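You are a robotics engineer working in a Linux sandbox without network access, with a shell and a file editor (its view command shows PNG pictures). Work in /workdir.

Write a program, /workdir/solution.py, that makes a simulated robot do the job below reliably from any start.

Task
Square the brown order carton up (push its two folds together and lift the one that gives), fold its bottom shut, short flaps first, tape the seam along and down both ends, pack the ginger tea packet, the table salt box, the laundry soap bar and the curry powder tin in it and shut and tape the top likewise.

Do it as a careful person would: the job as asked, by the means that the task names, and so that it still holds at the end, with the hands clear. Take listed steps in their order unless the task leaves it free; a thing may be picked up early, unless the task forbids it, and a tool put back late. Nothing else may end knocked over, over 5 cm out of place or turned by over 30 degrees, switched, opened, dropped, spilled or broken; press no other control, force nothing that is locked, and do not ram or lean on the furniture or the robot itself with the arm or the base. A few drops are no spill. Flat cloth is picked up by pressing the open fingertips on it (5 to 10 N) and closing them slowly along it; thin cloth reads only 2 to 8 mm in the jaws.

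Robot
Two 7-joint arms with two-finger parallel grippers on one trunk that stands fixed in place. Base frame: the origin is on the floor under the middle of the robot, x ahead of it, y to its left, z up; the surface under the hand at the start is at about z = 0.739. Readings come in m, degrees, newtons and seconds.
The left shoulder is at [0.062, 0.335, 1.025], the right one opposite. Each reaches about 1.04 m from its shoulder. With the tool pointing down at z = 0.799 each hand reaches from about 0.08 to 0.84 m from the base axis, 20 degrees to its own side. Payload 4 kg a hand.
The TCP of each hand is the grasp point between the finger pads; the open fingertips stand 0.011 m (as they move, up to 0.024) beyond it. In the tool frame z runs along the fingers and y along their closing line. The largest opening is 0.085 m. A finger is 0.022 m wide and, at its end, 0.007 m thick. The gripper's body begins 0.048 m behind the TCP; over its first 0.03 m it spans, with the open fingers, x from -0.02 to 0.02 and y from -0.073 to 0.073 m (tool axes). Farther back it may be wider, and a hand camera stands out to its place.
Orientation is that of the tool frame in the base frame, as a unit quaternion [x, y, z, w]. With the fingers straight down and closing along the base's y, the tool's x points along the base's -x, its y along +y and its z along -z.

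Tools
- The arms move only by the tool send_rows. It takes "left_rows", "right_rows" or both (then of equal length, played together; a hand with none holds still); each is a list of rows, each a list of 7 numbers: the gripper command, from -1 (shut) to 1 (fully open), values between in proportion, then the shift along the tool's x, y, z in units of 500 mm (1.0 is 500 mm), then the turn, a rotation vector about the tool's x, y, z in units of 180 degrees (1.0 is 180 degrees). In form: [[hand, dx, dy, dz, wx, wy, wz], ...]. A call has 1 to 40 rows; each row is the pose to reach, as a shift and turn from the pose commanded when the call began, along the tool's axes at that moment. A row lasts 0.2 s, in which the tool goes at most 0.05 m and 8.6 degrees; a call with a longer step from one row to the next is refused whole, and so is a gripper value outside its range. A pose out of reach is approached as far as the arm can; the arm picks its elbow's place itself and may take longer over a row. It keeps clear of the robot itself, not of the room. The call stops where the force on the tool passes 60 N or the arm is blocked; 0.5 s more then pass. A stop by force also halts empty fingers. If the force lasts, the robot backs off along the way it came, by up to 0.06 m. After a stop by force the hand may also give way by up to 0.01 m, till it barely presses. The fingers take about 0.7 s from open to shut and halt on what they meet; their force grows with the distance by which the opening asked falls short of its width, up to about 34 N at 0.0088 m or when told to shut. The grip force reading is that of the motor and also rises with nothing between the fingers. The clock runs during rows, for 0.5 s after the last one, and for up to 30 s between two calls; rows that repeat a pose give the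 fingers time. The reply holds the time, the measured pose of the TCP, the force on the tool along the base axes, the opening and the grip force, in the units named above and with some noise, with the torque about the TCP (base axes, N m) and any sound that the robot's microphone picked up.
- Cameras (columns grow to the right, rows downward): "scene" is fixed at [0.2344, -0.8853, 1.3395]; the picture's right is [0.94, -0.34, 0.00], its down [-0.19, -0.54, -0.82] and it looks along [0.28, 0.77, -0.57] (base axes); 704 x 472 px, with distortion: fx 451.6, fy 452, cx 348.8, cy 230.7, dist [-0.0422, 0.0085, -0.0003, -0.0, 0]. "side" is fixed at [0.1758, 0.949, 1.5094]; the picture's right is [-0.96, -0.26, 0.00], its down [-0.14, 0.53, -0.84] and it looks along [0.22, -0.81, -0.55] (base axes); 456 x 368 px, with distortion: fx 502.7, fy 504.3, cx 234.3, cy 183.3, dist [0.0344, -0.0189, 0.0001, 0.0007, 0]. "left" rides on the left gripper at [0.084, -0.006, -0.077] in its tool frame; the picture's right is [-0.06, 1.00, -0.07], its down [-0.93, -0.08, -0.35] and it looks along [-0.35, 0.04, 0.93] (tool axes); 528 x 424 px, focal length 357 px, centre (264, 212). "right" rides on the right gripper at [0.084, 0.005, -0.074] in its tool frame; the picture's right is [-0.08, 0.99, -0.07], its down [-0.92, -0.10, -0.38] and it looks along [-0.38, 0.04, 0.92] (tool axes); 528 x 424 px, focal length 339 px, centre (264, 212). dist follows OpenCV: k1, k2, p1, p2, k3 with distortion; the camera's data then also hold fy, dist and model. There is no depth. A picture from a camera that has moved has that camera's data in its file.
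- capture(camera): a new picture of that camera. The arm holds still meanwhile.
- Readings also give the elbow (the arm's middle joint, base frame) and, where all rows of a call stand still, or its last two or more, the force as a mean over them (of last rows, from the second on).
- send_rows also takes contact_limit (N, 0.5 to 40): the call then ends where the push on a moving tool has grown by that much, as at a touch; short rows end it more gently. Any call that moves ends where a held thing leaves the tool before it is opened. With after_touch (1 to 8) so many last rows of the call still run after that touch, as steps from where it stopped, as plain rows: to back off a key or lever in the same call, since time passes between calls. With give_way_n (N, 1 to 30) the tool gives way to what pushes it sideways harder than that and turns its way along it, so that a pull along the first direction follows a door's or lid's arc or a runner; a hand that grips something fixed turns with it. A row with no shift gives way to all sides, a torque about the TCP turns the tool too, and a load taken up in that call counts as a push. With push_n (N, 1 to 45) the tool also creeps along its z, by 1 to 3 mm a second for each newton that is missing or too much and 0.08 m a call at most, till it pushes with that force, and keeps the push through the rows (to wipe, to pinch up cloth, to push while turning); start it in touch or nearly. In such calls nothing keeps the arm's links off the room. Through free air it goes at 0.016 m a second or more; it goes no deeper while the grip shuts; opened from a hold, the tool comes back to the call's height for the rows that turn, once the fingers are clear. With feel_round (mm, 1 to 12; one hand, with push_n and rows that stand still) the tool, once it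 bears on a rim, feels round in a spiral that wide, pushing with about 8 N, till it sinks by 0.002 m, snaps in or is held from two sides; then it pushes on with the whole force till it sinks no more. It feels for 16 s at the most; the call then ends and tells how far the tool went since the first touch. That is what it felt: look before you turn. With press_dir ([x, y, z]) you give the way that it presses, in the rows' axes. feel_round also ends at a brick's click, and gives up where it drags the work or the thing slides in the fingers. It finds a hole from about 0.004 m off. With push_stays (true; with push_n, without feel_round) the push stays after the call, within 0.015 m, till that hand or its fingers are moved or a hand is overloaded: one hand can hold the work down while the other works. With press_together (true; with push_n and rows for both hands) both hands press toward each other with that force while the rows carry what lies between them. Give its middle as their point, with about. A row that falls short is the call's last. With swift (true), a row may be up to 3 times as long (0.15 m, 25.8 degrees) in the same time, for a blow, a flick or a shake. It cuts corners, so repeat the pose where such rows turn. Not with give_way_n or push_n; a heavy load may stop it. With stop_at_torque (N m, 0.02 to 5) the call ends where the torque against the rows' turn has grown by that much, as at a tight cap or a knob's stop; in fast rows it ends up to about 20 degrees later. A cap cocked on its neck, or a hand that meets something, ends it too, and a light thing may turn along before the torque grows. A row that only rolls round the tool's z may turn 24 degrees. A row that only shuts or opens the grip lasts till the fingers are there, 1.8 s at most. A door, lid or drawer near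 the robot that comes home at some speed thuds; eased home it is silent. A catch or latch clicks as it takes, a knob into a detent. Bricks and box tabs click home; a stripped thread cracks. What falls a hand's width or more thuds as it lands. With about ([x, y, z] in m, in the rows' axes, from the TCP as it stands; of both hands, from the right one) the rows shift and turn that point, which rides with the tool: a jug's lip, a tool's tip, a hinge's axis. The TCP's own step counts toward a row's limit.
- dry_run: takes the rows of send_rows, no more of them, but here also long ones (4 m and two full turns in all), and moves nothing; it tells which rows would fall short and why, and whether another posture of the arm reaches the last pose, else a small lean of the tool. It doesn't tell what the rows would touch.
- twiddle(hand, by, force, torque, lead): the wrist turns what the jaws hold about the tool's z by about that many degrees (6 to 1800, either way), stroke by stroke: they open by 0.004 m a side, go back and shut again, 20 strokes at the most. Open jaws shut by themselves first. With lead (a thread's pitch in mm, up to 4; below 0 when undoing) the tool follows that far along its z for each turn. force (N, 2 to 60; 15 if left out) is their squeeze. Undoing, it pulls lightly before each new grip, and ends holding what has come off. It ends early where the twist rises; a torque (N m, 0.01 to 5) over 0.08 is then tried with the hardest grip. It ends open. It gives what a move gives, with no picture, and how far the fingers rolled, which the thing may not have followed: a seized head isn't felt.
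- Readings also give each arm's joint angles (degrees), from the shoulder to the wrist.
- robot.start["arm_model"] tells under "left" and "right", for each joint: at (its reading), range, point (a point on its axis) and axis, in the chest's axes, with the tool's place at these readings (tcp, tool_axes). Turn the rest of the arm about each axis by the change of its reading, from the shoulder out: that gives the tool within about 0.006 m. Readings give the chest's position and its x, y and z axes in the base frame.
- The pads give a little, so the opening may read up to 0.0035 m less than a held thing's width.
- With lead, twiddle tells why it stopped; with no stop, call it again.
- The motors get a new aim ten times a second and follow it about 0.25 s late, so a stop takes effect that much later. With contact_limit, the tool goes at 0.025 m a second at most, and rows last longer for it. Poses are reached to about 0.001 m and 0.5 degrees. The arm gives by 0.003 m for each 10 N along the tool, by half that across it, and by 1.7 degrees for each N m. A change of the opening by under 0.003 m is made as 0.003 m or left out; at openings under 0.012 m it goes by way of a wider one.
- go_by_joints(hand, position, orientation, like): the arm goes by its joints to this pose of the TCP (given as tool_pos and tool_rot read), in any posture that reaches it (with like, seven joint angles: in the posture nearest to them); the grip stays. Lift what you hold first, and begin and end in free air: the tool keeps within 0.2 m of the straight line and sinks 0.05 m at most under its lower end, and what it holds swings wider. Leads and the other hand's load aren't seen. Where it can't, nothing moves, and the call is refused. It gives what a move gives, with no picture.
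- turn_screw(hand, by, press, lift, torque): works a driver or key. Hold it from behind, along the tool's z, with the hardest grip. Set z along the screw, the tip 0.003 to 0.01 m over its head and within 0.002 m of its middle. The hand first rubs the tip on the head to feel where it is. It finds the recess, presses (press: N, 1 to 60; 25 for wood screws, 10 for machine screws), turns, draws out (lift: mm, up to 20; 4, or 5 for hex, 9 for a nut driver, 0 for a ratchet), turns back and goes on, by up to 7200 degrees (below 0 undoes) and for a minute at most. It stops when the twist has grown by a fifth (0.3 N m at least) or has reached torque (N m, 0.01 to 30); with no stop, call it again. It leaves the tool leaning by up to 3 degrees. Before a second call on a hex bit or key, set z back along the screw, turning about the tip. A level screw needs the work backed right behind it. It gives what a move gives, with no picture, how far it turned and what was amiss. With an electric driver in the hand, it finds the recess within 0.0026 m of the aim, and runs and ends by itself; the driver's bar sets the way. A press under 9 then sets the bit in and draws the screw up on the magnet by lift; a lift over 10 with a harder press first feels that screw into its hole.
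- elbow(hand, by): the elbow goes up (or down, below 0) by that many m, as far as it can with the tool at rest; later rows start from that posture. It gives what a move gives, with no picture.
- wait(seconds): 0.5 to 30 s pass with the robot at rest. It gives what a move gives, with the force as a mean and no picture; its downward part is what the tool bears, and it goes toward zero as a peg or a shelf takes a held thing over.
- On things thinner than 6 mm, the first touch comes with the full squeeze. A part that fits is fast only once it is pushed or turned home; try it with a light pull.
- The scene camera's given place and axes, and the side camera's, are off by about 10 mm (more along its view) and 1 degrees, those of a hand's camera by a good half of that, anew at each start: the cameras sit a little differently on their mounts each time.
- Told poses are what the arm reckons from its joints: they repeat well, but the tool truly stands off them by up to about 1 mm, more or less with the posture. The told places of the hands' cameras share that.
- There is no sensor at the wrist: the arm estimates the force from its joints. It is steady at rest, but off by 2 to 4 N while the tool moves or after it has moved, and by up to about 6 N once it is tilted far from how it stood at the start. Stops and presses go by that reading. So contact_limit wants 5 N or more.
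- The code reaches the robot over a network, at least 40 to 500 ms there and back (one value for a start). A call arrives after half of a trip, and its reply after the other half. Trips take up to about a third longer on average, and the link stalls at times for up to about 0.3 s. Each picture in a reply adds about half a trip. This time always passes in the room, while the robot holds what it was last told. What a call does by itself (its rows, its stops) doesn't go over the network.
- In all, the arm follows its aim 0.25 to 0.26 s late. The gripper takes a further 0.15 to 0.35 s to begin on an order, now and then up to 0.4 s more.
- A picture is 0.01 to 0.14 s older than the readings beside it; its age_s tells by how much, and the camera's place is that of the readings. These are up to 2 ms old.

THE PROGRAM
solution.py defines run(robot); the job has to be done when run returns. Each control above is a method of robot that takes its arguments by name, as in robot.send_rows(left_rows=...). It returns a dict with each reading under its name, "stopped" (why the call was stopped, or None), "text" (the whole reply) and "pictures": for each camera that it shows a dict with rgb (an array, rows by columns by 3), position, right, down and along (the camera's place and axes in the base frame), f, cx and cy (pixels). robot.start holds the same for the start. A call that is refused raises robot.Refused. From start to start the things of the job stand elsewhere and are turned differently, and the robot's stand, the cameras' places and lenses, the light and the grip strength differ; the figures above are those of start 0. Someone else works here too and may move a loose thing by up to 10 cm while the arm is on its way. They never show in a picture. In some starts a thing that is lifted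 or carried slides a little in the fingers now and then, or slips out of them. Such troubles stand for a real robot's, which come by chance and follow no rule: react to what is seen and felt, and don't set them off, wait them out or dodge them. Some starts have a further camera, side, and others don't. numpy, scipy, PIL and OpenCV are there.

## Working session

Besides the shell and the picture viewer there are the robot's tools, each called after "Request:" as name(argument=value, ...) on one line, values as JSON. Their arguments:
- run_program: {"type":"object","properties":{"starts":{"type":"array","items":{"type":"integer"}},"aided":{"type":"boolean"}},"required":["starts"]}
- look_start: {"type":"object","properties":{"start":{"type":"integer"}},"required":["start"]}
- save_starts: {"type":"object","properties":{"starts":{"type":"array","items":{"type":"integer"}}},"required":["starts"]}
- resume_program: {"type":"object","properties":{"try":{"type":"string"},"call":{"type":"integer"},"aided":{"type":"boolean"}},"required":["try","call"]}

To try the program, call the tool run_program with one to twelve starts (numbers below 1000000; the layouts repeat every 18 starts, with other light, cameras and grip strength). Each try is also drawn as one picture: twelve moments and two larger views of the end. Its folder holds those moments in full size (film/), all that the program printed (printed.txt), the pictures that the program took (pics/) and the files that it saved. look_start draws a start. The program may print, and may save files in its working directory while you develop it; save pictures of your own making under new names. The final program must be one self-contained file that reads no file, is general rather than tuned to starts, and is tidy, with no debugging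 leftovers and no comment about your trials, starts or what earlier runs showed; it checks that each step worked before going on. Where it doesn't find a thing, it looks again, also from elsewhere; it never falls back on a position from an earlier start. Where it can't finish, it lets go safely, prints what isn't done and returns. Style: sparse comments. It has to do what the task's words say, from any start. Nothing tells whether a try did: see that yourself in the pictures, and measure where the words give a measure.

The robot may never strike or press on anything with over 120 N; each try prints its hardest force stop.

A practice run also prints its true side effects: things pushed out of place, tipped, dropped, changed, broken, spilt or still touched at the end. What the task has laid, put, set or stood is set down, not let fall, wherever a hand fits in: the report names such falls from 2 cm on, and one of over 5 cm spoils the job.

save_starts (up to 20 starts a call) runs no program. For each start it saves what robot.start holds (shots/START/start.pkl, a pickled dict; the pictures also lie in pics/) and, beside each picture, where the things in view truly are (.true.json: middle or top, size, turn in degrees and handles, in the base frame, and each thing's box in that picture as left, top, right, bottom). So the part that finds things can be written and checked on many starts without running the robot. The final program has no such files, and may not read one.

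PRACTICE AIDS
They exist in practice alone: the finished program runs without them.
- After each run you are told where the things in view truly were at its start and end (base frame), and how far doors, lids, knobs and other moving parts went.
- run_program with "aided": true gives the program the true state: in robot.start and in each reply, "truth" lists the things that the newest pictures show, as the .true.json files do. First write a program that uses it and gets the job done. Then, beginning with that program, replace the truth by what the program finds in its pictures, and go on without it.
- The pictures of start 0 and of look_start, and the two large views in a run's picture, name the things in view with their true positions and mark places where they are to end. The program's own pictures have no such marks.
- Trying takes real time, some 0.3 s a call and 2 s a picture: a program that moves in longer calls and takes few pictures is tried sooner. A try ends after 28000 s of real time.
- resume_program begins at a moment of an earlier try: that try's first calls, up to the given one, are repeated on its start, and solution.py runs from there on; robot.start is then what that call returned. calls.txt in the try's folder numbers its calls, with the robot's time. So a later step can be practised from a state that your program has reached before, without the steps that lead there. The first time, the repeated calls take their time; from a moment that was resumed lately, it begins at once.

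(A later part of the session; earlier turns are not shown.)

View /workdir/v/a.png

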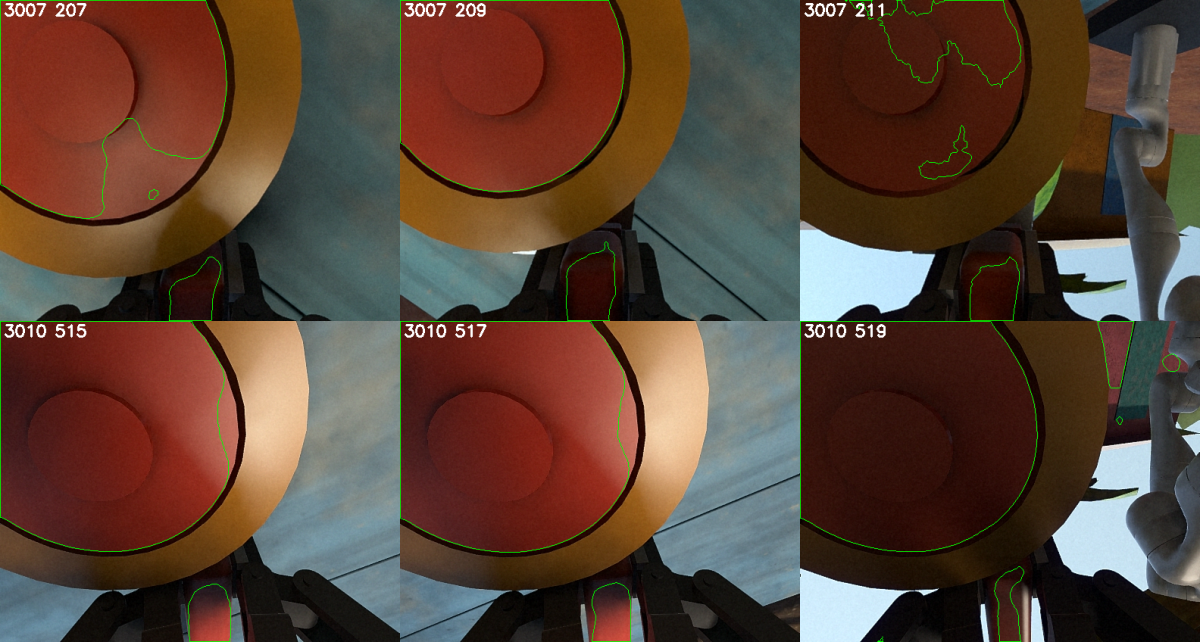

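```bash
cd /workdir && ls && wc -l src/*.py && grep -n "def gun_in_hand" -A60 src/c_eyes.py
```

```text
at.sh
dev
fk.sh
keep
l.sh
mk.py
p.sh
pics
runs
sc.sh
shots
solution.py
src
start0
v
  292 src/a_geo.py
  208 src/b_bot.py
  408 src/c_eyes.py
  687 src/d_job.py
 1595 total
361:    def gun_in_hand(self, guess):
362-        """Slope and slide of the right hand's grasp on the tape gun, from the rim of its red hub."""
363-        shot = self.shoot('right')
364-        core = cv2.morphologyEx(shot.light + shot.hue[..., 0] / 2, cv2.MORPH_BLACKHAT, np.ones((25, 25))) > 0.18
365-        red = cv2.medianBlur(np.uint8((shot.hue[..., 0] - shot.hue[..., 1] > 0.35) & ~core), 31)
366-        blobs = sorted(cv2.findContours(red, cv2.RETR_EXTERNAL, cv2.CHAIN_APPROX_SIMPLE)[0], key=cv2.contourArea)
367-        hub = fill(np.zeros_like(red), blobs[-1:], 1)
368-        depth = cv2.distanceTransform(hub, cv2.DIST_L2, 0) - cv2.distanceTransform(1 - hub, cv2.DIST_L2, 0)
369-
370-        def misfit(x):
371-            rim = parts(GUN, held_gun(self.bot.pose('right'), gun_grasp(*x)))[1]
372-            return map_coordinates(depth, shot.pixels(rim).T[::-1], float, order=1)
373-
374-        fits = [least_squares(misfit, [guess[0] - droop, guess[1] - droop / 2000, 0], x_scale=(1, 0.001, 0.001))
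375-                for droop in (0, 8, 16, 24, -8, -16)]
376-        found = [(-np.abs(fit.fun).max(), fit.x[:2]) for fit in fits if np.count_nonzero(fit.fun) > 7]
377-        return likeliest([(-9, np.array(guess)), *found])[1]
378-
379-    def chart(self, shots):
380-        """Adds what these pictures show of the table top, and fits a rectangle to it."""
381-        self.overview, middle, cell = shots, np.array([0.6, -0.15, self.bot.table]), 0.005
382-        for shot in shots:
383-            self.seen = np.maximum(self.seen, shot.plan(np.float32(shot.masks['table']), middle, 160 * cell, cell)[0])
384-        require(self.seen.any(), 'the table is not to be seen')
385-
386-        def profiles(yaw):
387-            turned = cv2.warpAffine(self.seen, cv2.getRotationMatrix2D((160, 160), -yaw, 1), self.seen.shape)
388-            return np.array([turned.sum(1), turned.sum(0)])
389-
390-        yaw = max(range(-25, 26), key=lambda deg: (np.diff(profiles(deg)) ** 2).sum())
391-        low, high = np.transpose([np.flatnonzero(p > 0.25 * p.max())[[0, -1]] - 160 for p in profiles(yaw)]) * cell
392-        self.top = Box(middle + turn(Z, yaw) @ [*(low + high) / 2, 0], turn(Z, yaw), (*(high - low), 2))
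393-
394-    def look_round(self):
395-        self.park(*HANDS)
396-        self.chart([self.shoot(h, balance=CARTON not in self.things) for h in HANDS])
397-
398-    def calibrate(self):
399-        """Views of the flat carton from far and near, turned two ways, tell how the cameras sit on the hands."""
400-        flat, shots = self.things[CARTON], []
401-        for h in HANDS:
402-            self.park(other(h))
403-            corner = flat.centre + flat.R @ [0.13 * self.bot.arm[h].side, 0, -0.07]
404-            for roll, (target, distance) in itertools.product((-70, 70), ((flat.centre, 0.44), (corner, 0.21))):
405-                self.view(h, target, distance, rolls=(roll,))
406-                shots.append(self.shoot(h, balance=distance > 0.4))
407-        share, _ = self.fit(CARTON, self.seek(CARTON, flat, shots[::2], flat.centre)[1], shots, calibrate=True)
408-        require(share > MATCH, 'the views of the carton do not agree')
```

```bash
cd /workdir && cat /tmp/g3.py; echo ------; cat /tmp/g4.py; echo -----; cat /tmp/g5.py; echo ----; cat dev/vis.py; ls /tmp/gun_*.pkl | wc -l
```

```text
exec(open('/workdir/dev/vis.py').read())
ims=[]
for d in sorted(glob.glob('/workdir/runs/06[1-7]_*')):
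    d=os.path.basename(d)
    try:
        e,shot,ns=session(d); job=state(d,6)[2]
    except Exception as x: continue
    mount=job.eyes.mount['right']; L=open(f'/workdir/runs/{d}/log.txt').read().split('\n')
    slope=job.slope if hasattr(job,'slope') else job.gun_style[0]
    out=[]
    for k,l in enumerate(L):
        if 'GUN droop' not in l: continue
        n=int([x for x in L[:k] if x[:1].isdigit()][-1].split()[0])+1
        if n not in ns: continue
        s=shot(n); R=s.axes@mount[1].T; p=s.place-R@mount[0]
        core = cv2.morphologyEx(s.light + s.hue[..., 0] / 2, cv2.MORPH_BLACKHAT, np.ones((25, 25))) > 0.3
        red = cv2.medianBlur(np.uint8((s.hue[..., 0] - s.hue[..., 1] > 0.35) & ~core), 9)
        blobs = sorted(cv2.findContours(red, cv2.RETR_EXTERNAL, cv2.CHAIN_APPROX_SIMPLE)[0], key=cv2.contourArea)
        hub = fill(np.zeros_like(red), blobs[-1:], 1)
        depth = cv2.distanceTransform(hub, cv2.DIST_L2, 0) - cv2.distanceTransform(1 - hub, cv2.DIST_L2, 0)
        def misfit(x):
            rim = parts(GUN, held_gun((p,R), gun_grasp(*x)))[1]
            return map_coordinates(depth, s.pixels(rim).T[::-1], float, order=1)
        guess=(slope-3,0)
        fits = [least_squares(misfit, [guess[0] - droop, guess[1] - droop / 2000, 0], x_scale=(1, 0.001, 0.001)) for droop in (0, 8, 16, 24, -8, -16)]
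        ok=[f.x[0] for f in fits if np.count_nonzero(f.fun) > 7 and np.abs(f.fun).max()<6]
        pickle.dump((s.rgb,s.light,s.hue,s.place,s.axes,s.focal,s.middle,s.fix,p,R,slope,l),open(f'/tmp/gun_{d}_{n}.pkl','wb'))
        if len(ok)<2 or np.ptp(ok)>2.5:
            im=draw(s,[]); cv2.drawContours(im,cv2.findContours(hub, cv2.RETR_EXTERNAL, cv2.CHAIN_APPROX_SIMPLE)[0],-1,(0,255,0),1); cv2.putText(im,f'{d[-3:]} {n} {len(ok)}',(5,25),0,0.9,(255,255,255),2); ims.append(im)
        out.append(f'{len(ok)}'+(f'/{np.ptp(ok):.0f}' if ok and np.ptp(ok)>1 else ''))
sheet(ims[:16],4,300)
------
exec(open('/workdir/dev/vis.py').read())
res={}
for f in sorted(glob.glob('/tmp/gun_*.pkl')):
    s=Shot.__new__(Shot)
    s.rgb,s.light,s.hue,s.place,s.axes,s.focal,s.middle,s.fix,p,R,slope,l=pickle.load(open(f,'rb'))
    m=re.search(r'droop (\S+) slide (\S+) bias \[\s*(\S+)\s+(\S+?)\s*\] true: nose (\S+)',l)
    if not m: continue
    true=slope-float(m[1])+float(m[5])+float(m[3])
    core = cv2.morphologyEx(s.light + s.hue[..., 0] / 2, cv2.MORPH_BLACKHAT, np.ones((25, 25)))
    for name,(th,med,hull,loss) in dict(a=(.2,31,1,'linear'),b=(.15,41,1,'linear'),c=(.2,51,1,'soft_l1'),d=(.15,41,1,'soft_l1')).items():
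        red = cv2.medianBlur(np.uint8((s.hue[..., 0] - s.hue[..., 1] > 0.35) & (core<th)), med)
        blobs = sorted(cv2.findContours(red, cv2.RETR_EXTERNAL, cv2.CHAIN_APPROX_SIMPLE)[0], key=cv2.contourArea)
        hub = fill(np.zeros_like(red), blobs[-1:], 1) if hull else cv2.drawContours(np.zeros_like(red), blobs[-1:], -1, 1, -1)
        depth = cv2.distanceTransform(hub, cv2.DIST_L2, 0) - cv2.distanceTransform(1 - hub, cv2.DIST_L2, 0)
        def misfit(x):
            rim = parts(GUN, held_gun((p,R), gun_grasp(*x)))[1]
            return map_coordinates(depth, s.pixels(rim).T[::-1], float, order=1)
        guess=(slope-3,0)
        fits = [least_squares(misfit, [guess[0] - droop, guess[1] - droop / 2000, 0], x_scale=(1, 0.001, 0.001),loss=loss,f_scale=2) for droop in (0, 8, 16, 24, -8)]
        ok=[(np.abs(x.fun[x.fun!=0]).mean(),np.abs(x.fun).max(),x.x[0]-true) for x in fits if np.count_nonzero(x.fun) > 7]
        res.setdefault(name,[]).append(min(ok) if ok else (99,99,0))
for k,v in res.items():
    v=np.array(v); print(k,len(v),'p80',np.percentile(v[:,0],[50,90,100]).round(1),'max',np.percentile(v[:,1],[50,90,100]).round(1),'n>6',(v[:,1]>6).sum(),'err',np.percentile(np.abs(v[:,2]),[50,90,97,100]).round(1))
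-----
exec(open('/workdir/dev/vis.py').read())
ims=[]
for d,pick in (('075_start3007',slice(0,3)),('075_start3010',slice(4,7))):
    e,shot,ns=session(d); L=open(f'/workdir/runs/{d}/log.txt').read().split('\n'); N=[]
    for k,l in enumerate(L):
        if 'GUN droop' in l:
            p=[x for x in L[:k] if x[:1].isdigit()][-1]; n=int(p.split()[0])+1
            N+=[n-2]*('lift' in p)+[n]
    for n in N[pick]:
        s=shot(n)
        core = cv2.morphologyEx(s.light + s.hue[..., 0] / 2, cv2.MORPH_BLACKHAT, np.ones((25, 25))) > 0.18
        red = cv2.medianBlur(np.uint8((s.hue[..., 0] - s.hue[..., 1] > 0.35) & ~core), 31)
        im=draw(s,[]); cv2.drawContours(im,cv2.findContours(red, cv2.RETR_EXTERNAL, cv2.CHAIN_APPROX_SIMPLE)[0],-1,(0,255,0),1)
        cv2.putText(im,f'{d[-4:]} {n}',(5,20),0,0.7,(255,255,255),2); ims.append(im)
sheet(ims,3,400)
----
import sys, pickle, glob, os, time, subprocess
sys.path.insert(0,'/workdir/dev')
subprocess.run(['/workdir/mk.py','-o','dev/_vis.py'])
exec(compile(open('/workdir/dev/_vis.py').read(),'/workdir/dev/_vis.py','exec'))
from lay import things
from rect import load
class R0:
    def __init__(s,n): s.start=pickle.load(open(f'/workdir/shots/{n}/start.pkl','rb')); s.T={}
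def draw(shot, items):
    im=np.ascontiguousarray(shot.rgb.astype(np.uint8)[...,::-1])
    for n,t in items:
        for p in parts(n,t): cv2.polylines(im,[cv2.convexHull((shot.pixels(p)*16).astype(np.int32))],True,(0,255,0),1,cv2.LINE_AA,4)
    return im
def sheet(ims,cols,w=528):
    ims=[cv2.resize(i,(w,int(w*i.shape[0]/i.shape[1])),interpolation=cv2.INTER_AREA) for i in ims]; ims+=[ims[0]*0]*(-len(ims)%cols)
    cv2.imwrite('/workdir/v/a.png',np.vstack([np.hstack(ims[i:i+cols]) for i in range(0,len(ims),cols)]))
def labels(shot):
    im=np.zeros(shot.rgb.shape,np.uint8)
    for n,c in (('table',(90,60,0)),(CARTON,(60,110,160)),(TEA,(0,120,255)),(SOAP,(0,255,255)),(SALT,(255,255,255)),(GUN,(0,0,255))):
        if n in shot.masks: im[shot.masks[n]]=c
    return im

import re
def session(d):
    """Eyes with the calibration of that run, and a loader of its shots."""
    d=glob.glob('/workdir/runs/*'+d+'*')[-1]; log=open(d+'/log.txt').read()
    r=R0(17); r.calls=0; e=Eyes(Bot(r))
    m=re.search(r'calibrated \S+ (\[.*?\]) (\[.*?\]).*tint \[(.*?)\]',log); t=np.array(m[3].split(),float)
    for k,h in enumerate(HANDS):
        f=np.array(eval(m[k+1])); e.fix[h]=np.r_[f[:3]/1000,np.radians(f[3:])]; e.tint[h]=t[2*k:2*k+2]
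    e.bot.table=float(re.search(r'table ([\d.]+)',log)[1])
    e.first,e.top=pickle.load(open(d+'/first.pkl','rb'))
    def shot(n):
        h,T,p=pickle.load(open(f'{d}/shot_{n:03d}.pkl','rb')); s=Shot(p,e.fix[h],e.tint[h]); s.T=T; return s
    return e,shot,sorted(int(f[:-4].split('_')[-1]) for f in glob.glob(d+'/shot_*.pkl'))

def state(d, stage):
    u=pickle.Unpickler(open(glob.glob(f'/workdir/runs/*{d}*/state_{stage}_*.pkl')[-1],'rb'))
    u.persistent_load=lambda k: None if k=='robot' else globals()[k]
    return u.load()
119
```

```bash
cd /workdir && cat src/a_geo.py src/b_bot.py
```

```text
"""Erects, tapes, packs and seals the order carton. Lengths are in metres, angles in degrees."""
import contextlib
import itertools
import math
import re

import cv2
import numpy as np
from scipy.ndimage import map_coordinates
from scipy.optimize import least_squares
from scipy.spatial.transform import Rotation

X, Y, Z = np.eye(3)
HANDS = ('left', 'right')
OPEN = 0.085
WIDE, SHUT = dict.fromkeys(HANDS, OPEN), dict.fromkeys(HANDS, 0.0)

# Carton, measured from its middle to the middle of the board.
HALF_LENGTH, HALF_WIDTH = 0.107, 0.077
SHORT_HINGE, LONG_HINGE = 0.0468, 0.0507
FLAP, SKIN, NOTCH = 0.0755, 0.002, 0.003
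FLAT_MIDDLE, FLAT_TOP = 0.0065, {'left': 0.0097, 'right': 0.0132}

GOODS = {
    'ginger tea packet': (0.095, 0.050, 0.036),
    'table salt box': (0.085, 0.052, 0.040),
    'laundry soap bar': (0.100, 0.046, 0.034),
    'curry powder tin': (0.050, 0.050, 0.042),
}
TIN = 'curry powder tin'
CARTON, GUN, LEAFLET = 'brown order carton', 'red tape gun', 'carton leaflet'

# Tape gun in its own axes: x to the nose, y to the side of the roll, z off the steel plate.
GUN_SIZE = (0.307, 0.125, 0.058)
HANDLE = np.array([-0.034, -0.018, 0.0])    # held right behind the roll, or the nose droops
GRASPS = (95, 0), (90, 0), (80, -0.003), (70, -0.007)    # slopes, and slides that keep the fingertips off the roll
GUN_GRIP = (-0.087, -0.018, 0.0), (0.132, 0.020, 0.030)
BUTT, PLATE_CORNER = np.array([-0.125, -0.018, 0.0]), (-0.037, 0.024)
ROLL = np.array([0.036, 0.009, 0.0])
HUB, HUB_RADIUS = ROLL + Z * 0.025, 0.037
ROLLER, ROLLER_RADIUS = np.array([0.1415, -0.050, 0.0]), 0.012
GUN_SPHERES = [(0.036, 0.009, 0, 0.056), (0.13, -0.04, 0, 0.03), (0.09, -0.03, 0, 0.035), (-0.135, -0.018, 0, 0.022),
               (-0.09, -0.018, 0, 0.022)]

HANDY = np.array([0.50, -0.14])     # where both hands work best
WORK_AREA = (0.30, 0.50, 0.4)
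OFF_TABLE = {'left': 0.0016, 'right': 0.006}    # of the fingertips, as they push the folds
STANCES = range(-15, 46, 10), (0, 90, -90)      # leans and rolls of a hand that presses on the flat carton
TRIES = 5
TAB = 0.043                         # tape down each end
# How far the hands aim past a surface; the give of the arms turns that into a push.
DRAG, CLAMP, HOLD_DOWN, WALL_PRESS, TOP_PRESS = 0.006, 0.005, 0.014, 0.009, 0.004
ROLLER_GIVE = 0.0065
BUMP = 10                           # newtons


class Trouble(Exception):
    pass


def require(condition, problem):
    if not condition:
        raise Trouble(problem)


def unit(v):
    v = np.asarray(v, float)
    return v / np.linalg.norm(v)


def cos_sin(deg):
    return math.cos(math.radians(deg)), math.sin(math.radians(deg))


def swung(a, b, deg):
    c, s = cos_sin(deg)
    return a * c + b * s


def turn(axis, deg):
    return cv2.Rodrigues(unit(axis) * math.radians(deg))[0]


def heading(v):
    return math.degrees(math.atan2(v[1], v[0]))


def wrap(deg, period=360):
    return (deg + period / 2) % period - period / 2


def frame(z, x):
    z = unit(z)
    x = unit(x - z * np.dot(x, z))
    return np.column_stack([x, np.cross(z, x), z])


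def angle(a, b):
    return math.degrees(math.acos(np.clip((np.trace(a.T @ b) - 1) / 2, -1, 1)))


def within(a, b, slack):
    return np.linalg.norm(a[0] - b[0]) < slack and angle(a[1], b[1]) < 400 * slack


def blend(a, b, s):
    twist = Rotation.from_matrix(a[1].T @ b[1]).as_rotvec()
    return a[0] + s * (b[0] - a[0]), a[1] @ cv2.Rodrigues(s * twist)[0]


def shifted(pose, by):
    return pose[0] + by, pose[1]


def carried(pose, about, to, R):
    return to + R @ (pose[0] - about), R @ pose[1]


def by_hand(steps):
    steps = steps if isinstance(steps, list) else [steps]
    return {h: [step[h] for step in steps] for h in steps[0]}


def raised(step, by):
    return {h: shifted(pose, Z * by) for h, pose in step.items()}


def only(hand, steps):
    return [{hand: step[hand]} for step in steps]


def other(hand):
    return HANDS[hand == 'left']


def tip_length(gap):
    return float(np.interp(gap, [0, 0.03, 0.05, 0.07, OPEN], [0.024, 0.0232, 0.0212, 0.0168, 0.011]))


def touching(R, point, *normals, gap=0.0, finger=0):
    """Tool pose at which the fingertips (or the one on that side of the tool) touch planes through a point."""
    thick = 0.0035 if finger else gap / 2 + 0.007
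    stand_off = sum(n * (abs(R[:, 0] @ n) * 0.011 + abs(R[:, 1] @ n) * thick) for n in normals)
    return point + stand_off - R @ [0, finger * (gap / 2 + thick), tip_length(gap)], R


def on_flap(R, hinge, out, fold, reach, **fingers):
    """Tool pose that holds an upright flap folded that far, away from the side `out`."""
    normal = swung(out, Z, fold)
    return touching(R, hinge + swung(Z, -out, fold) * reach + normal * SKIN, normal, **fingers)


def twists(name):
    return range(0, 360, 20 if name == TIN else 180)


def gun_grasp(slope, slide, aside=0.0):
    """Pose of the tool in the gun's axes."""
    return HANDLE + (slide, aside, 0), frame(swung(X, -Z, slope), X)


def gun_spheres(grasp):
    return [(*(grasp[1].T @ (p - grasp[0])), radius) for *p, radius in GUN_SPHERES]


def held_gun(pose, grasp):
    R = pose[1] @ grasp[1].T
    return Box(pose[0] - R @ grasp[0], R, GUN_SIZE)


def wielded(steps, grasp, offset=0):
    """Turns steps that give the pose of the gun's roller into steps of the right hand."""
    return [{**step, 'right': carried(grasp, ROLLER, *shifted(step['right'], offset))} for step in steps]


class Box:
    def __init__(self, centre, R, size):
        self.centre, self.R, self.half = np.array(centre, float), R, np.array(size) / 2

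    def but(self, **changes):
        return Box(**{'centre': self.centre, 'R': self.R, 'size': 2 * self.half, **changes})

    def spine(self):
        return self.centre + np.outer((-1, 0, 1), self.R[:, 0] * (self.half[0] - self.half[1]))

    def distance(self, points):
        q = np.abs((points - self.centre) @ self.R) - self.half
        return np.linalg.norm(np.maximum(q, 0), axis=-1) + np.minimum(q.max(-1), 0)


class Carton(Box):
    """Axes: along the seam, across it, bottom to top. folds: of the (short, long) flaps at the bottom and the top."""

    def __init__(self, centre, R, corner=90, folds=((0, 0), (0, 0))):
        self.corner, self.folds, self.upper = corner, folds, int(R[2, 2] > 0.5)
        super().__init__(centre, R, 2 * np.abs(self.panels()).max((0, 1)) + 2 * SKIN)

    def but(self, **changes):
        return Carton(**{'centre': self.centre, 'R': self.R, 'corner': self.corner, 'folds': self.folds, **changes})

    def folded(self, *upper):
        return self.but(folds=[upper if end == self.upper else fold for end, fold in enumerate(self.folds)])

    def sheared(self, corner):
        """With that corner angle, and the front wall where it is."""
        shift = (swung(-X, Y, corner) - swung(-X, Y, self.corner)) * (HALF_WIDTH - SKIN)
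        return self.but(centre=self.centre + self.R @ shift, corner=corner)

    def lean(self):
        """How far the upper long flaps are folded in."""
        return self.folds[self.upper][1]

    def top(self):
        return self.centre + Z * (LONG_HINGE + SKIN)

    def panels(self):
        length, width = X * (HALF_LENGTH - SKIN), swung(-X, Y, self.corner) * (HALF_WIDTH - SKIN)
        quads = []
        for kind, (middle, half, hinge) in enumerate([(length, width, SHORT_HINGE), (width, -length, LONG_HINGE)]):
            inward = unit(np.cross(Z, half))
            middle = middle - inward * SKIN
            spans = [(-Z * hinge, Z * hinge, half)]
            spans += [(end * hinge, end * hinge + swung(end, inward, fold[kind]) * FLAP, half - unit(half) * NOTCH)
                      for end, fold in zip((-Z, Z), self.folds)]
            quads += [middle + [a - side, a + side, b + side, b - side] for a, b, side in spans]
        return np.concatenate([quads, np.array(quads) * [-1, -1, 1]])


class Arm:
    """Shoulder, elbow and wrist model of one arm, to tell how well it reaches a chain of poses."""
    SWIVELS = np.arange(-40, 91, 10)
    LIMITS = np.array([175, 126, 175, 145, 175, 117, 175.0])

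    def __init__(self, hand, start):
        model = start['arm_model'][hand]
        points = np.array(model['point']) + start['chest position']
        self.side = 1 if hand == 'left' else -1
        self.shoulder = np.r_[points[0, :2], points[1, 2]]
        self.upper = np.linalg.norm(points[3] - points[1])
        self.fore = np.linalg.norm(points[5] - points[3])
        self.hand = np.linalg.norm(np.array(model['tcp']) - model['point'][5])

    def orientation(self, q):
        s = self.side
        return (turn(Z, -s * q[0]) @ turn(Y, q[1]) @ turn(Z, s * q[2]) @ turn(Y, q[3])
                @ turn(Z, s * q[4]) @ turn(Y, q[5]) @ turn(Z, s * q[6] + 180))

    def postures(self, poses):
        """Joint angles, elbow places and degrees of room for each pose and each swivel of the elbow."""
        def euler(M):
            return np.degrees([np.arctan2(M[..., 1, 2], M[..., 0, 2]), np.arccos(np.clip(M[..., 2, 2], -1, 1)),
                               np.arctan2(M[..., 2, 1], -M[..., 2, 0])])

        def units(v):
            return v / np.linalg.norm(v, axis=-1, keepdims=True)

        a, b, s = self.upper, self.fore, self.side
        R = np.array([pose[1] for pose in poses])[:, None]
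        wrist = np.array([pose[0] for pose in poses])[:, None] - self.hand * R[..., 2] - self.shoulder
        reach = np.linalg.norm(wrist, axis=-1, keepdims=True)
        n, span = wrist / reach, np.clip(reach, a - b + 0.002, a + b - 0.002)
        along = (a * a - b * b + span ** 2) / (2 * span)
        up = units(Z - n * n[..., 2:])
        swivel = np.radians(self.SWIVELS)[None, :, None]
        elbow = n * along + np.sqrt(a * a - along ** 2) * (np.cos(swivel) * up + np.sin(swivel) * s * np.cross(up, n))
        upper, fore = elbow / a, (n * span - elbow) / b
        axis = units(np.cross(upper, fore))
        q1, q2, q3 = euler(np.stack([np.cross(axis, upper), axis, upper], -1))
        q5, q6, q7 = euler(np.stack([np.cross(axis, fore), axis, fore], -2) @ (R * [-1, -1, 1]))
        q4 = np.degrees(np.arccos(np.clip((upper * fore).sum(-1), -1, 1)))
        q = np.stack([-s * q1, q2, s * q3, q4, s * q5, q6, s * q7], -1)
        room = np.minimum((self.LIMITS - np.abs(q)).min(-1), (a + b - reach[..., 0]) * 500)
        forward = np.degrees(np.arccos(n[..., 2]) - np.arccos(along[..., 0] / a))
        return q, elbow + self.shoulder, np.minimum(np.minimum(room, q6 - 8), forward + 10)

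    def plan(self, poses, now=None):
        """Cost, joint angles and elbow places of the chain of postures that keeps most room."""
        q, elbow, room = self.postures(poses)
        own = (np.maximum(0, 22 - room) ** 2 + 500 * np.maximum(0, 5 - room) + 0.05 * (self.SWIVELS - 4) ** 2
               + 1e5 * np.maximum(0, self.shoulder[2] + 0.02 - elbow[..., 2]) ** 2)
        cost = own[0] + (0 if now is None else 1e5 * (np.abs(q[0] - now).max(1) > 130))
        links = []
        for k in range(1, len(poses)):
            jump = np.abs(q[k][:, None] - q[k - 1][None]).max(2)
            total = cost[None] + 0.01 * jump ** 2 + 1e5 * (jump > 130)
            links.append(total.argmin(1))
            cost = own[k] + total.min(1)
        chain = [int(cost.argmin())]
        for link in reversed(links):
            chain.insert(0, int(link[chain[0]]))
        pick = np.arange(len(poses)), chain
        return own[pick].max() + 1e5 * (cost.min() - own[pick].sum() >= 1e5), q[pick], elbow[pick]


class Bot:
    """Moves the hands through steps (a pose for each hand named) and keeps them clear of the known things."""
    # Spheres (x, y, z, radius) that cover gripper, camera and wrist in the tool's axes.
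    BODY = [(0, 0.048, -0.05, 0.022), (0, -0.048, -0.05, 0.022), (0, 0.048, -0.08, 0.024), (0, -0.048, -0.08, 0.024),
            (0, 0, -0.115, 0.04), (0, 0, -0.17, 0.045), (0, 0, -0.24, 0.05), (0, 0, -0.31, 0.06),
            (0.082, 0, -0.096, 0.027), (0.06, 0, -0.164, 0.038), (-0.038, 0, -0.1, 0.022)]

    def __init__(self, robot):
        self.robot = robot
        self.last = robot.start
        self.arm = {h: Arm(h, robot.start) for h in HANDS}
        self.aim = {h: self.pose(h) for h in HANDS}
        self.jaw = {h: self.gap(h) for h in HANDS}
        self.load = {h: [] for h in HANDS}
        self.things = {'trunk': Box((-0.06, 0, 1.1), np.eye(3), (0.08, 0.08, 0.9))}
        self.table = 0.74
        self.heard = ''

    def pose(self, h):
        return np.array(self.last[h + '_tool_pos']), Rotation.from_quat(self.last[h + '_tool_rot']).as_matrix()

    def gap(self, h):
        return self.last[h + '_finger_gap']

    def force(self, h):
        return np.array(self.last.get(h + '_mean force') or self.last[h + '_wrist_force'])

    def holds(self, h):
        return self.gap(h) > self.jaw[h] + 0.0005 and self.last[h + '_grip_force'] > 3

    def joints(self, h):
        return np.array(self.last[h + '_joint angles'])

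    def spheres(self, h, poses, elbows, gap):
        own = np.array(self.BODY + [(0, s * (gap / 2 + 0.004), z, 0.011) for s in (1, -1)
                                    for z in (-0.02, tip_length(gap) - 0.011)] + self.load[h])
        hand = np.array([p + own[:, :3] @ R.T for p, R in poses])
        wrist, shoulder = hand[:, 7], self.arm[h].shoulder
        links = [wrist + s * (elbows - wrist) for s in (0.25, 0.5, 0.75, 1)]
        links += [elbows + s * (shoulder - elbows) for s in (0.25, 0.5, 0.75, 1)]
        links += [links[-1] - Z * 0.1, links[-1] - Z * 0.2]
        return np.concatenate([hand, np.stack(links, 1)], 1), np.r_[own[:, 3], [0.055] * len(links)]

    def rate(self, steps, jaw=None, skip=(), margin=0.02, onward=False):
        """How awkward these poses are for the joints, and how near they come to things and to each other."""
        cost, bodies, gaps, tracks = 0.0, [], [], by_hand(steps)
        for h, poses in tracks.items():
            resting = all(pose is self.aim[h] for pose in poses)
            poses = poses[:1] if resting else poses
            strain, _, elbows = self.arm[h].plan(poses, self.joints(h) if onward else None)
            points, radii = self.spheres(h, poses, elbows, (jaw or {}).get(h, self.jaw[h]))
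            bodies.append((points, radii))
            if not resting:
                cost += strain
                gaps += [(box.distance(points) - radii).min(1) for name, box in self.things.items() if name not in skip]
                gaps.append((points[..., 2] - radii).min(1) - self.table + margin)
        if len(bodies) == 2:
            (a, ra), (b, rb) = bodies
            gaps.append((np.linalg.norm(a[:, :, None] - b[:, None], axis=3) - ra[:, None] - rb).min((1, 2)))
        return cost + sum(500 * (np.maximum(0, 1 - gap / margin) ** 2 + np.maximum(0, gap / -0.002) ** 2).sum() for gap in gaps)

    def ranked(self, motion, *options, jaw=None, skip=(CARTON,)):
        """A motion (a list of phases, each a list of steps) in all combinations of the options, the handiest first."""
        return sorted(itertools.starmap(motion, itertools.product(*options)),
                      key=lambda phases: self.rate(sum(phases, []), jaw, skip))

    def best(self, motion, *options, **rating):
        return self.ranked(motion, *options, **rating)[0]

    def each(self, motion, *options, **rating):
        """The best motion of two hands that each have their own choice of the options."""
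            return [[{**a, **b} for a, b in zip(*phase)] for phase in zip(left, right)]

        return self.best(together, *(self.ranked(motion, [h], *options, **rating)[:5] for h in HANDS), **rating)

    def row(self, h, p, R):
        p0, R0 = self.aim[h]
        turned = Rotation.from_matrix(R0.T @ R).as_rotvec() / math.pi
        return [float(v) for v in (np.clip(2 * self.jaw[h] / OPEN - 1, -1, 1), *(R0.T @ (p - p0) / 0.5), *turned)]

    def send(self, fine, **options):
        """Plays one row for each step. Returns why the rows ended early, or None."""
        rows = {h + '_rows': [self.row(h, *pose) for pose in poses] for h, poses in by_hand(fine).items()}
        self.last = self.robot.send_rows(**rows, **options)
        self.heard += self.last.get('heard') or ''
        why = self.last['stopped']
        self.aim.update({h: self.pose(h) for h in HANDS} if why else fine[-1])
        for h in fine[-1]:
            if not within(self.pose(h), self.aim[h], 0.02 + 0.001 * np.linalg.norm(self.force(h))):
                why = f'the {h} hand fell short'
                self.aim.update({h: self.pose(h) for h in fine[-1]})
        for h in HANDS:
            if self.load[h] and not self.holds(h):
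                self.load[h] = []
                raise Trouble(f'the {h} hand lost what it held')
        return why

    def path(self, steps, pace, deg):
        now, fine = dict(self.aim), []
        for to in steps if isinstance(steps, list) else [steps]:
            n = math.ceil(max(max(np.linalg.norm(to[h][0] - now[h][0]) / pace, angle(now[h][1], to[h][1]) / deg, 1)
                              for h in to))
            fine += [{h: blend(now[h], to[h], (i + 1) / n) for h in to} for i in range(n)]
            now = to
        return fine

    def attempt(self, steps, pace=0.03, deg=8.0, hold=0, jaw=None, **options):
        """Returns why the hands did not get through the steps, or None."""
        fine, before = self.path(steps, pace, deg), dict(self.aim)
        fine += fine[-1:] * hold
        self.jaw.update({h: jaw[h] for h in fine[0] if h in (jaw or {}) and not self.load[h]})
        while fine:
            why = self.send(fine[:40], **options)
            parted = re.search(r'row (\d+) \(\w+ hand\): the held thing left', why or '')
            if parted:
                # Empty fingers that come off the card count as having lost it.
                fine = self.path([{**before, **step} for step in fine[int(parted[1]) - 1:]], pace, deg)
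            elif why:
                return why
            else:
                fine = fine[40:]
        return None

    def move(self, steps, **how):
        why = self.attempt(steps, **how)
        if why:
            raise Trouble(why)

    def insist(self, h, step):
        """Moves on past the step by as much as the arm gives under its load."""
        self.move({h: shifted(step[h], self.aim[h][0] - self.pose(h)[0])}, hold=3)

    def grip(self, **jaws):
        self.attempt({h: self.aim[h] for h in jaws}, hold=1, jaw=jaws)

    def route(self, h, poses, height, inward):
        """Waypoints to the first of these poses, turning the tool the way round that its joints allow."""
        arm, home = self.arm[h], np.array([0.42, self.arm[h].side * 0.3, 0])
        ends = []
        for p, R in (self.aim[h], poses[0]):
            via = p + inward * (home - p)
            ends.append((np.r_[via[:2], max(p[2], height)], R))
        q0 = arm.plan([self.aim[h], ends[0]], self.joints(h))[1][-1]
        q1 = arm.plan([ends[1]] + poses)[1][0]
        n = math.ceil(np.abs(q1 - q0).max() / 30 + 1e-6)
        middle = [(ends[0][0] + s * (ends[1][0] - ends[0][0]), arm.orientation(q0 + s * (q1 - q0)))
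                  for s in np.arange(1, n) / n]
        return [ends[0]] + middle + [ends[1], poses[0]]

    def travel(self, steps, jaw=None, skip=()):
        """Takes the hands through free air to the first step, in postures that suit the later ones."""
        todo = by_hand(steps)
        while todo:
            ways = []
            for (h, poses), rise, inward in itertools.product(todo.items(), (0, 0.06, 0.12, 0.2, 0.3, 0.4), (0, 0.35, 0.8)):
                low = min(self.aim[h][0][2], poses[0][0][2])
                way = [{h: pose} for pose in self.route(h, poses, low + rise, inward)]
                fine = [{**self.aim, **step} for step in self.path(way, 0.03, 15)]
                ways.append((self.rate(fine, jaw, skip, 0.03, onward=True) + 8 * len(fine), h, way))
            _, h, way = min(ways, key=lambda w: w[0])
            poses = todo.pop(h)
            if not self.follow(h, way, jaw):
                self.untwist(h, poses)
            self.raise_elbow(h, poses)
            self.settle(h, poses[0])

    def follow(self, h, way, jaw):
        """Returns whether the hand got there with its wrist bent the right way."""
        fine = self.path(way, 0.048, 8.4)
        tilted = not self.load[h] and max(step[h][1][2, 2] for step in fine) > -0.7
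        stride = 8 if tilted else len(fine)
        for k in range(0, len(fine), stride):
            self.raise_elbow(h, [self.aim[h]] + by_hand(fine[k:])[h])
            if self.attempt(fine[k:k + stride], pace=0.049, deg=8.5, jaw=jaw):
                return False
        return self.joints(h)[5] > 0

    def raise_elbow(self, h, poses):
        """Left to itself, the arm lets its elbow sink till the wrist is straight and flips over."""
        sunk = self.arm[h].plan(poses)[2][0, 2] - self.last[h + '_elbow'][2]
        if sunk > (0.008 if 0 < self.joints(h)[5] < 60 else 0.035):
            with contextlib.suppress(self.robot.Refused):
                self.last = self.robot.elbow(hand=h, by=float(sunk))

    def settle(self, h, goal):
        """After a stop, or with a load, the hand stands a little off its aim."""
        if not within(self.pose(h), goal, 0.0015):
            self.aim[h] = self.pose(h)
            self.move({h: goal})

    def untwist(self, h, poses):
        """Going by the joints swings the hand wide, so that begins and ends high up."""
        def aloft(p, R):
            return np.r_[p[:2], max(p[2] + 0.03, self.table + 0.33)], R

        self.attempt({h: aloft(*self.aim[h])})
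        p, R = aloft(*poses[0])
        try:
            self.last = self.robot.go_by_joints(hand=h, position=p.tolist(),
                                                orientation=Rotation.from_matrix(R).as_quat().tolist(),
                                                like=self.arm[h].plan([(p, R)] + poses)[1][0].tolist())
        except self.robot.Refused as refusal:
            raise Trouble(f'the {h} hand cannot get there: {refusal}') from None
        self.aim[h] = self.pose(h)
        self.move({h: poses[0]})
```

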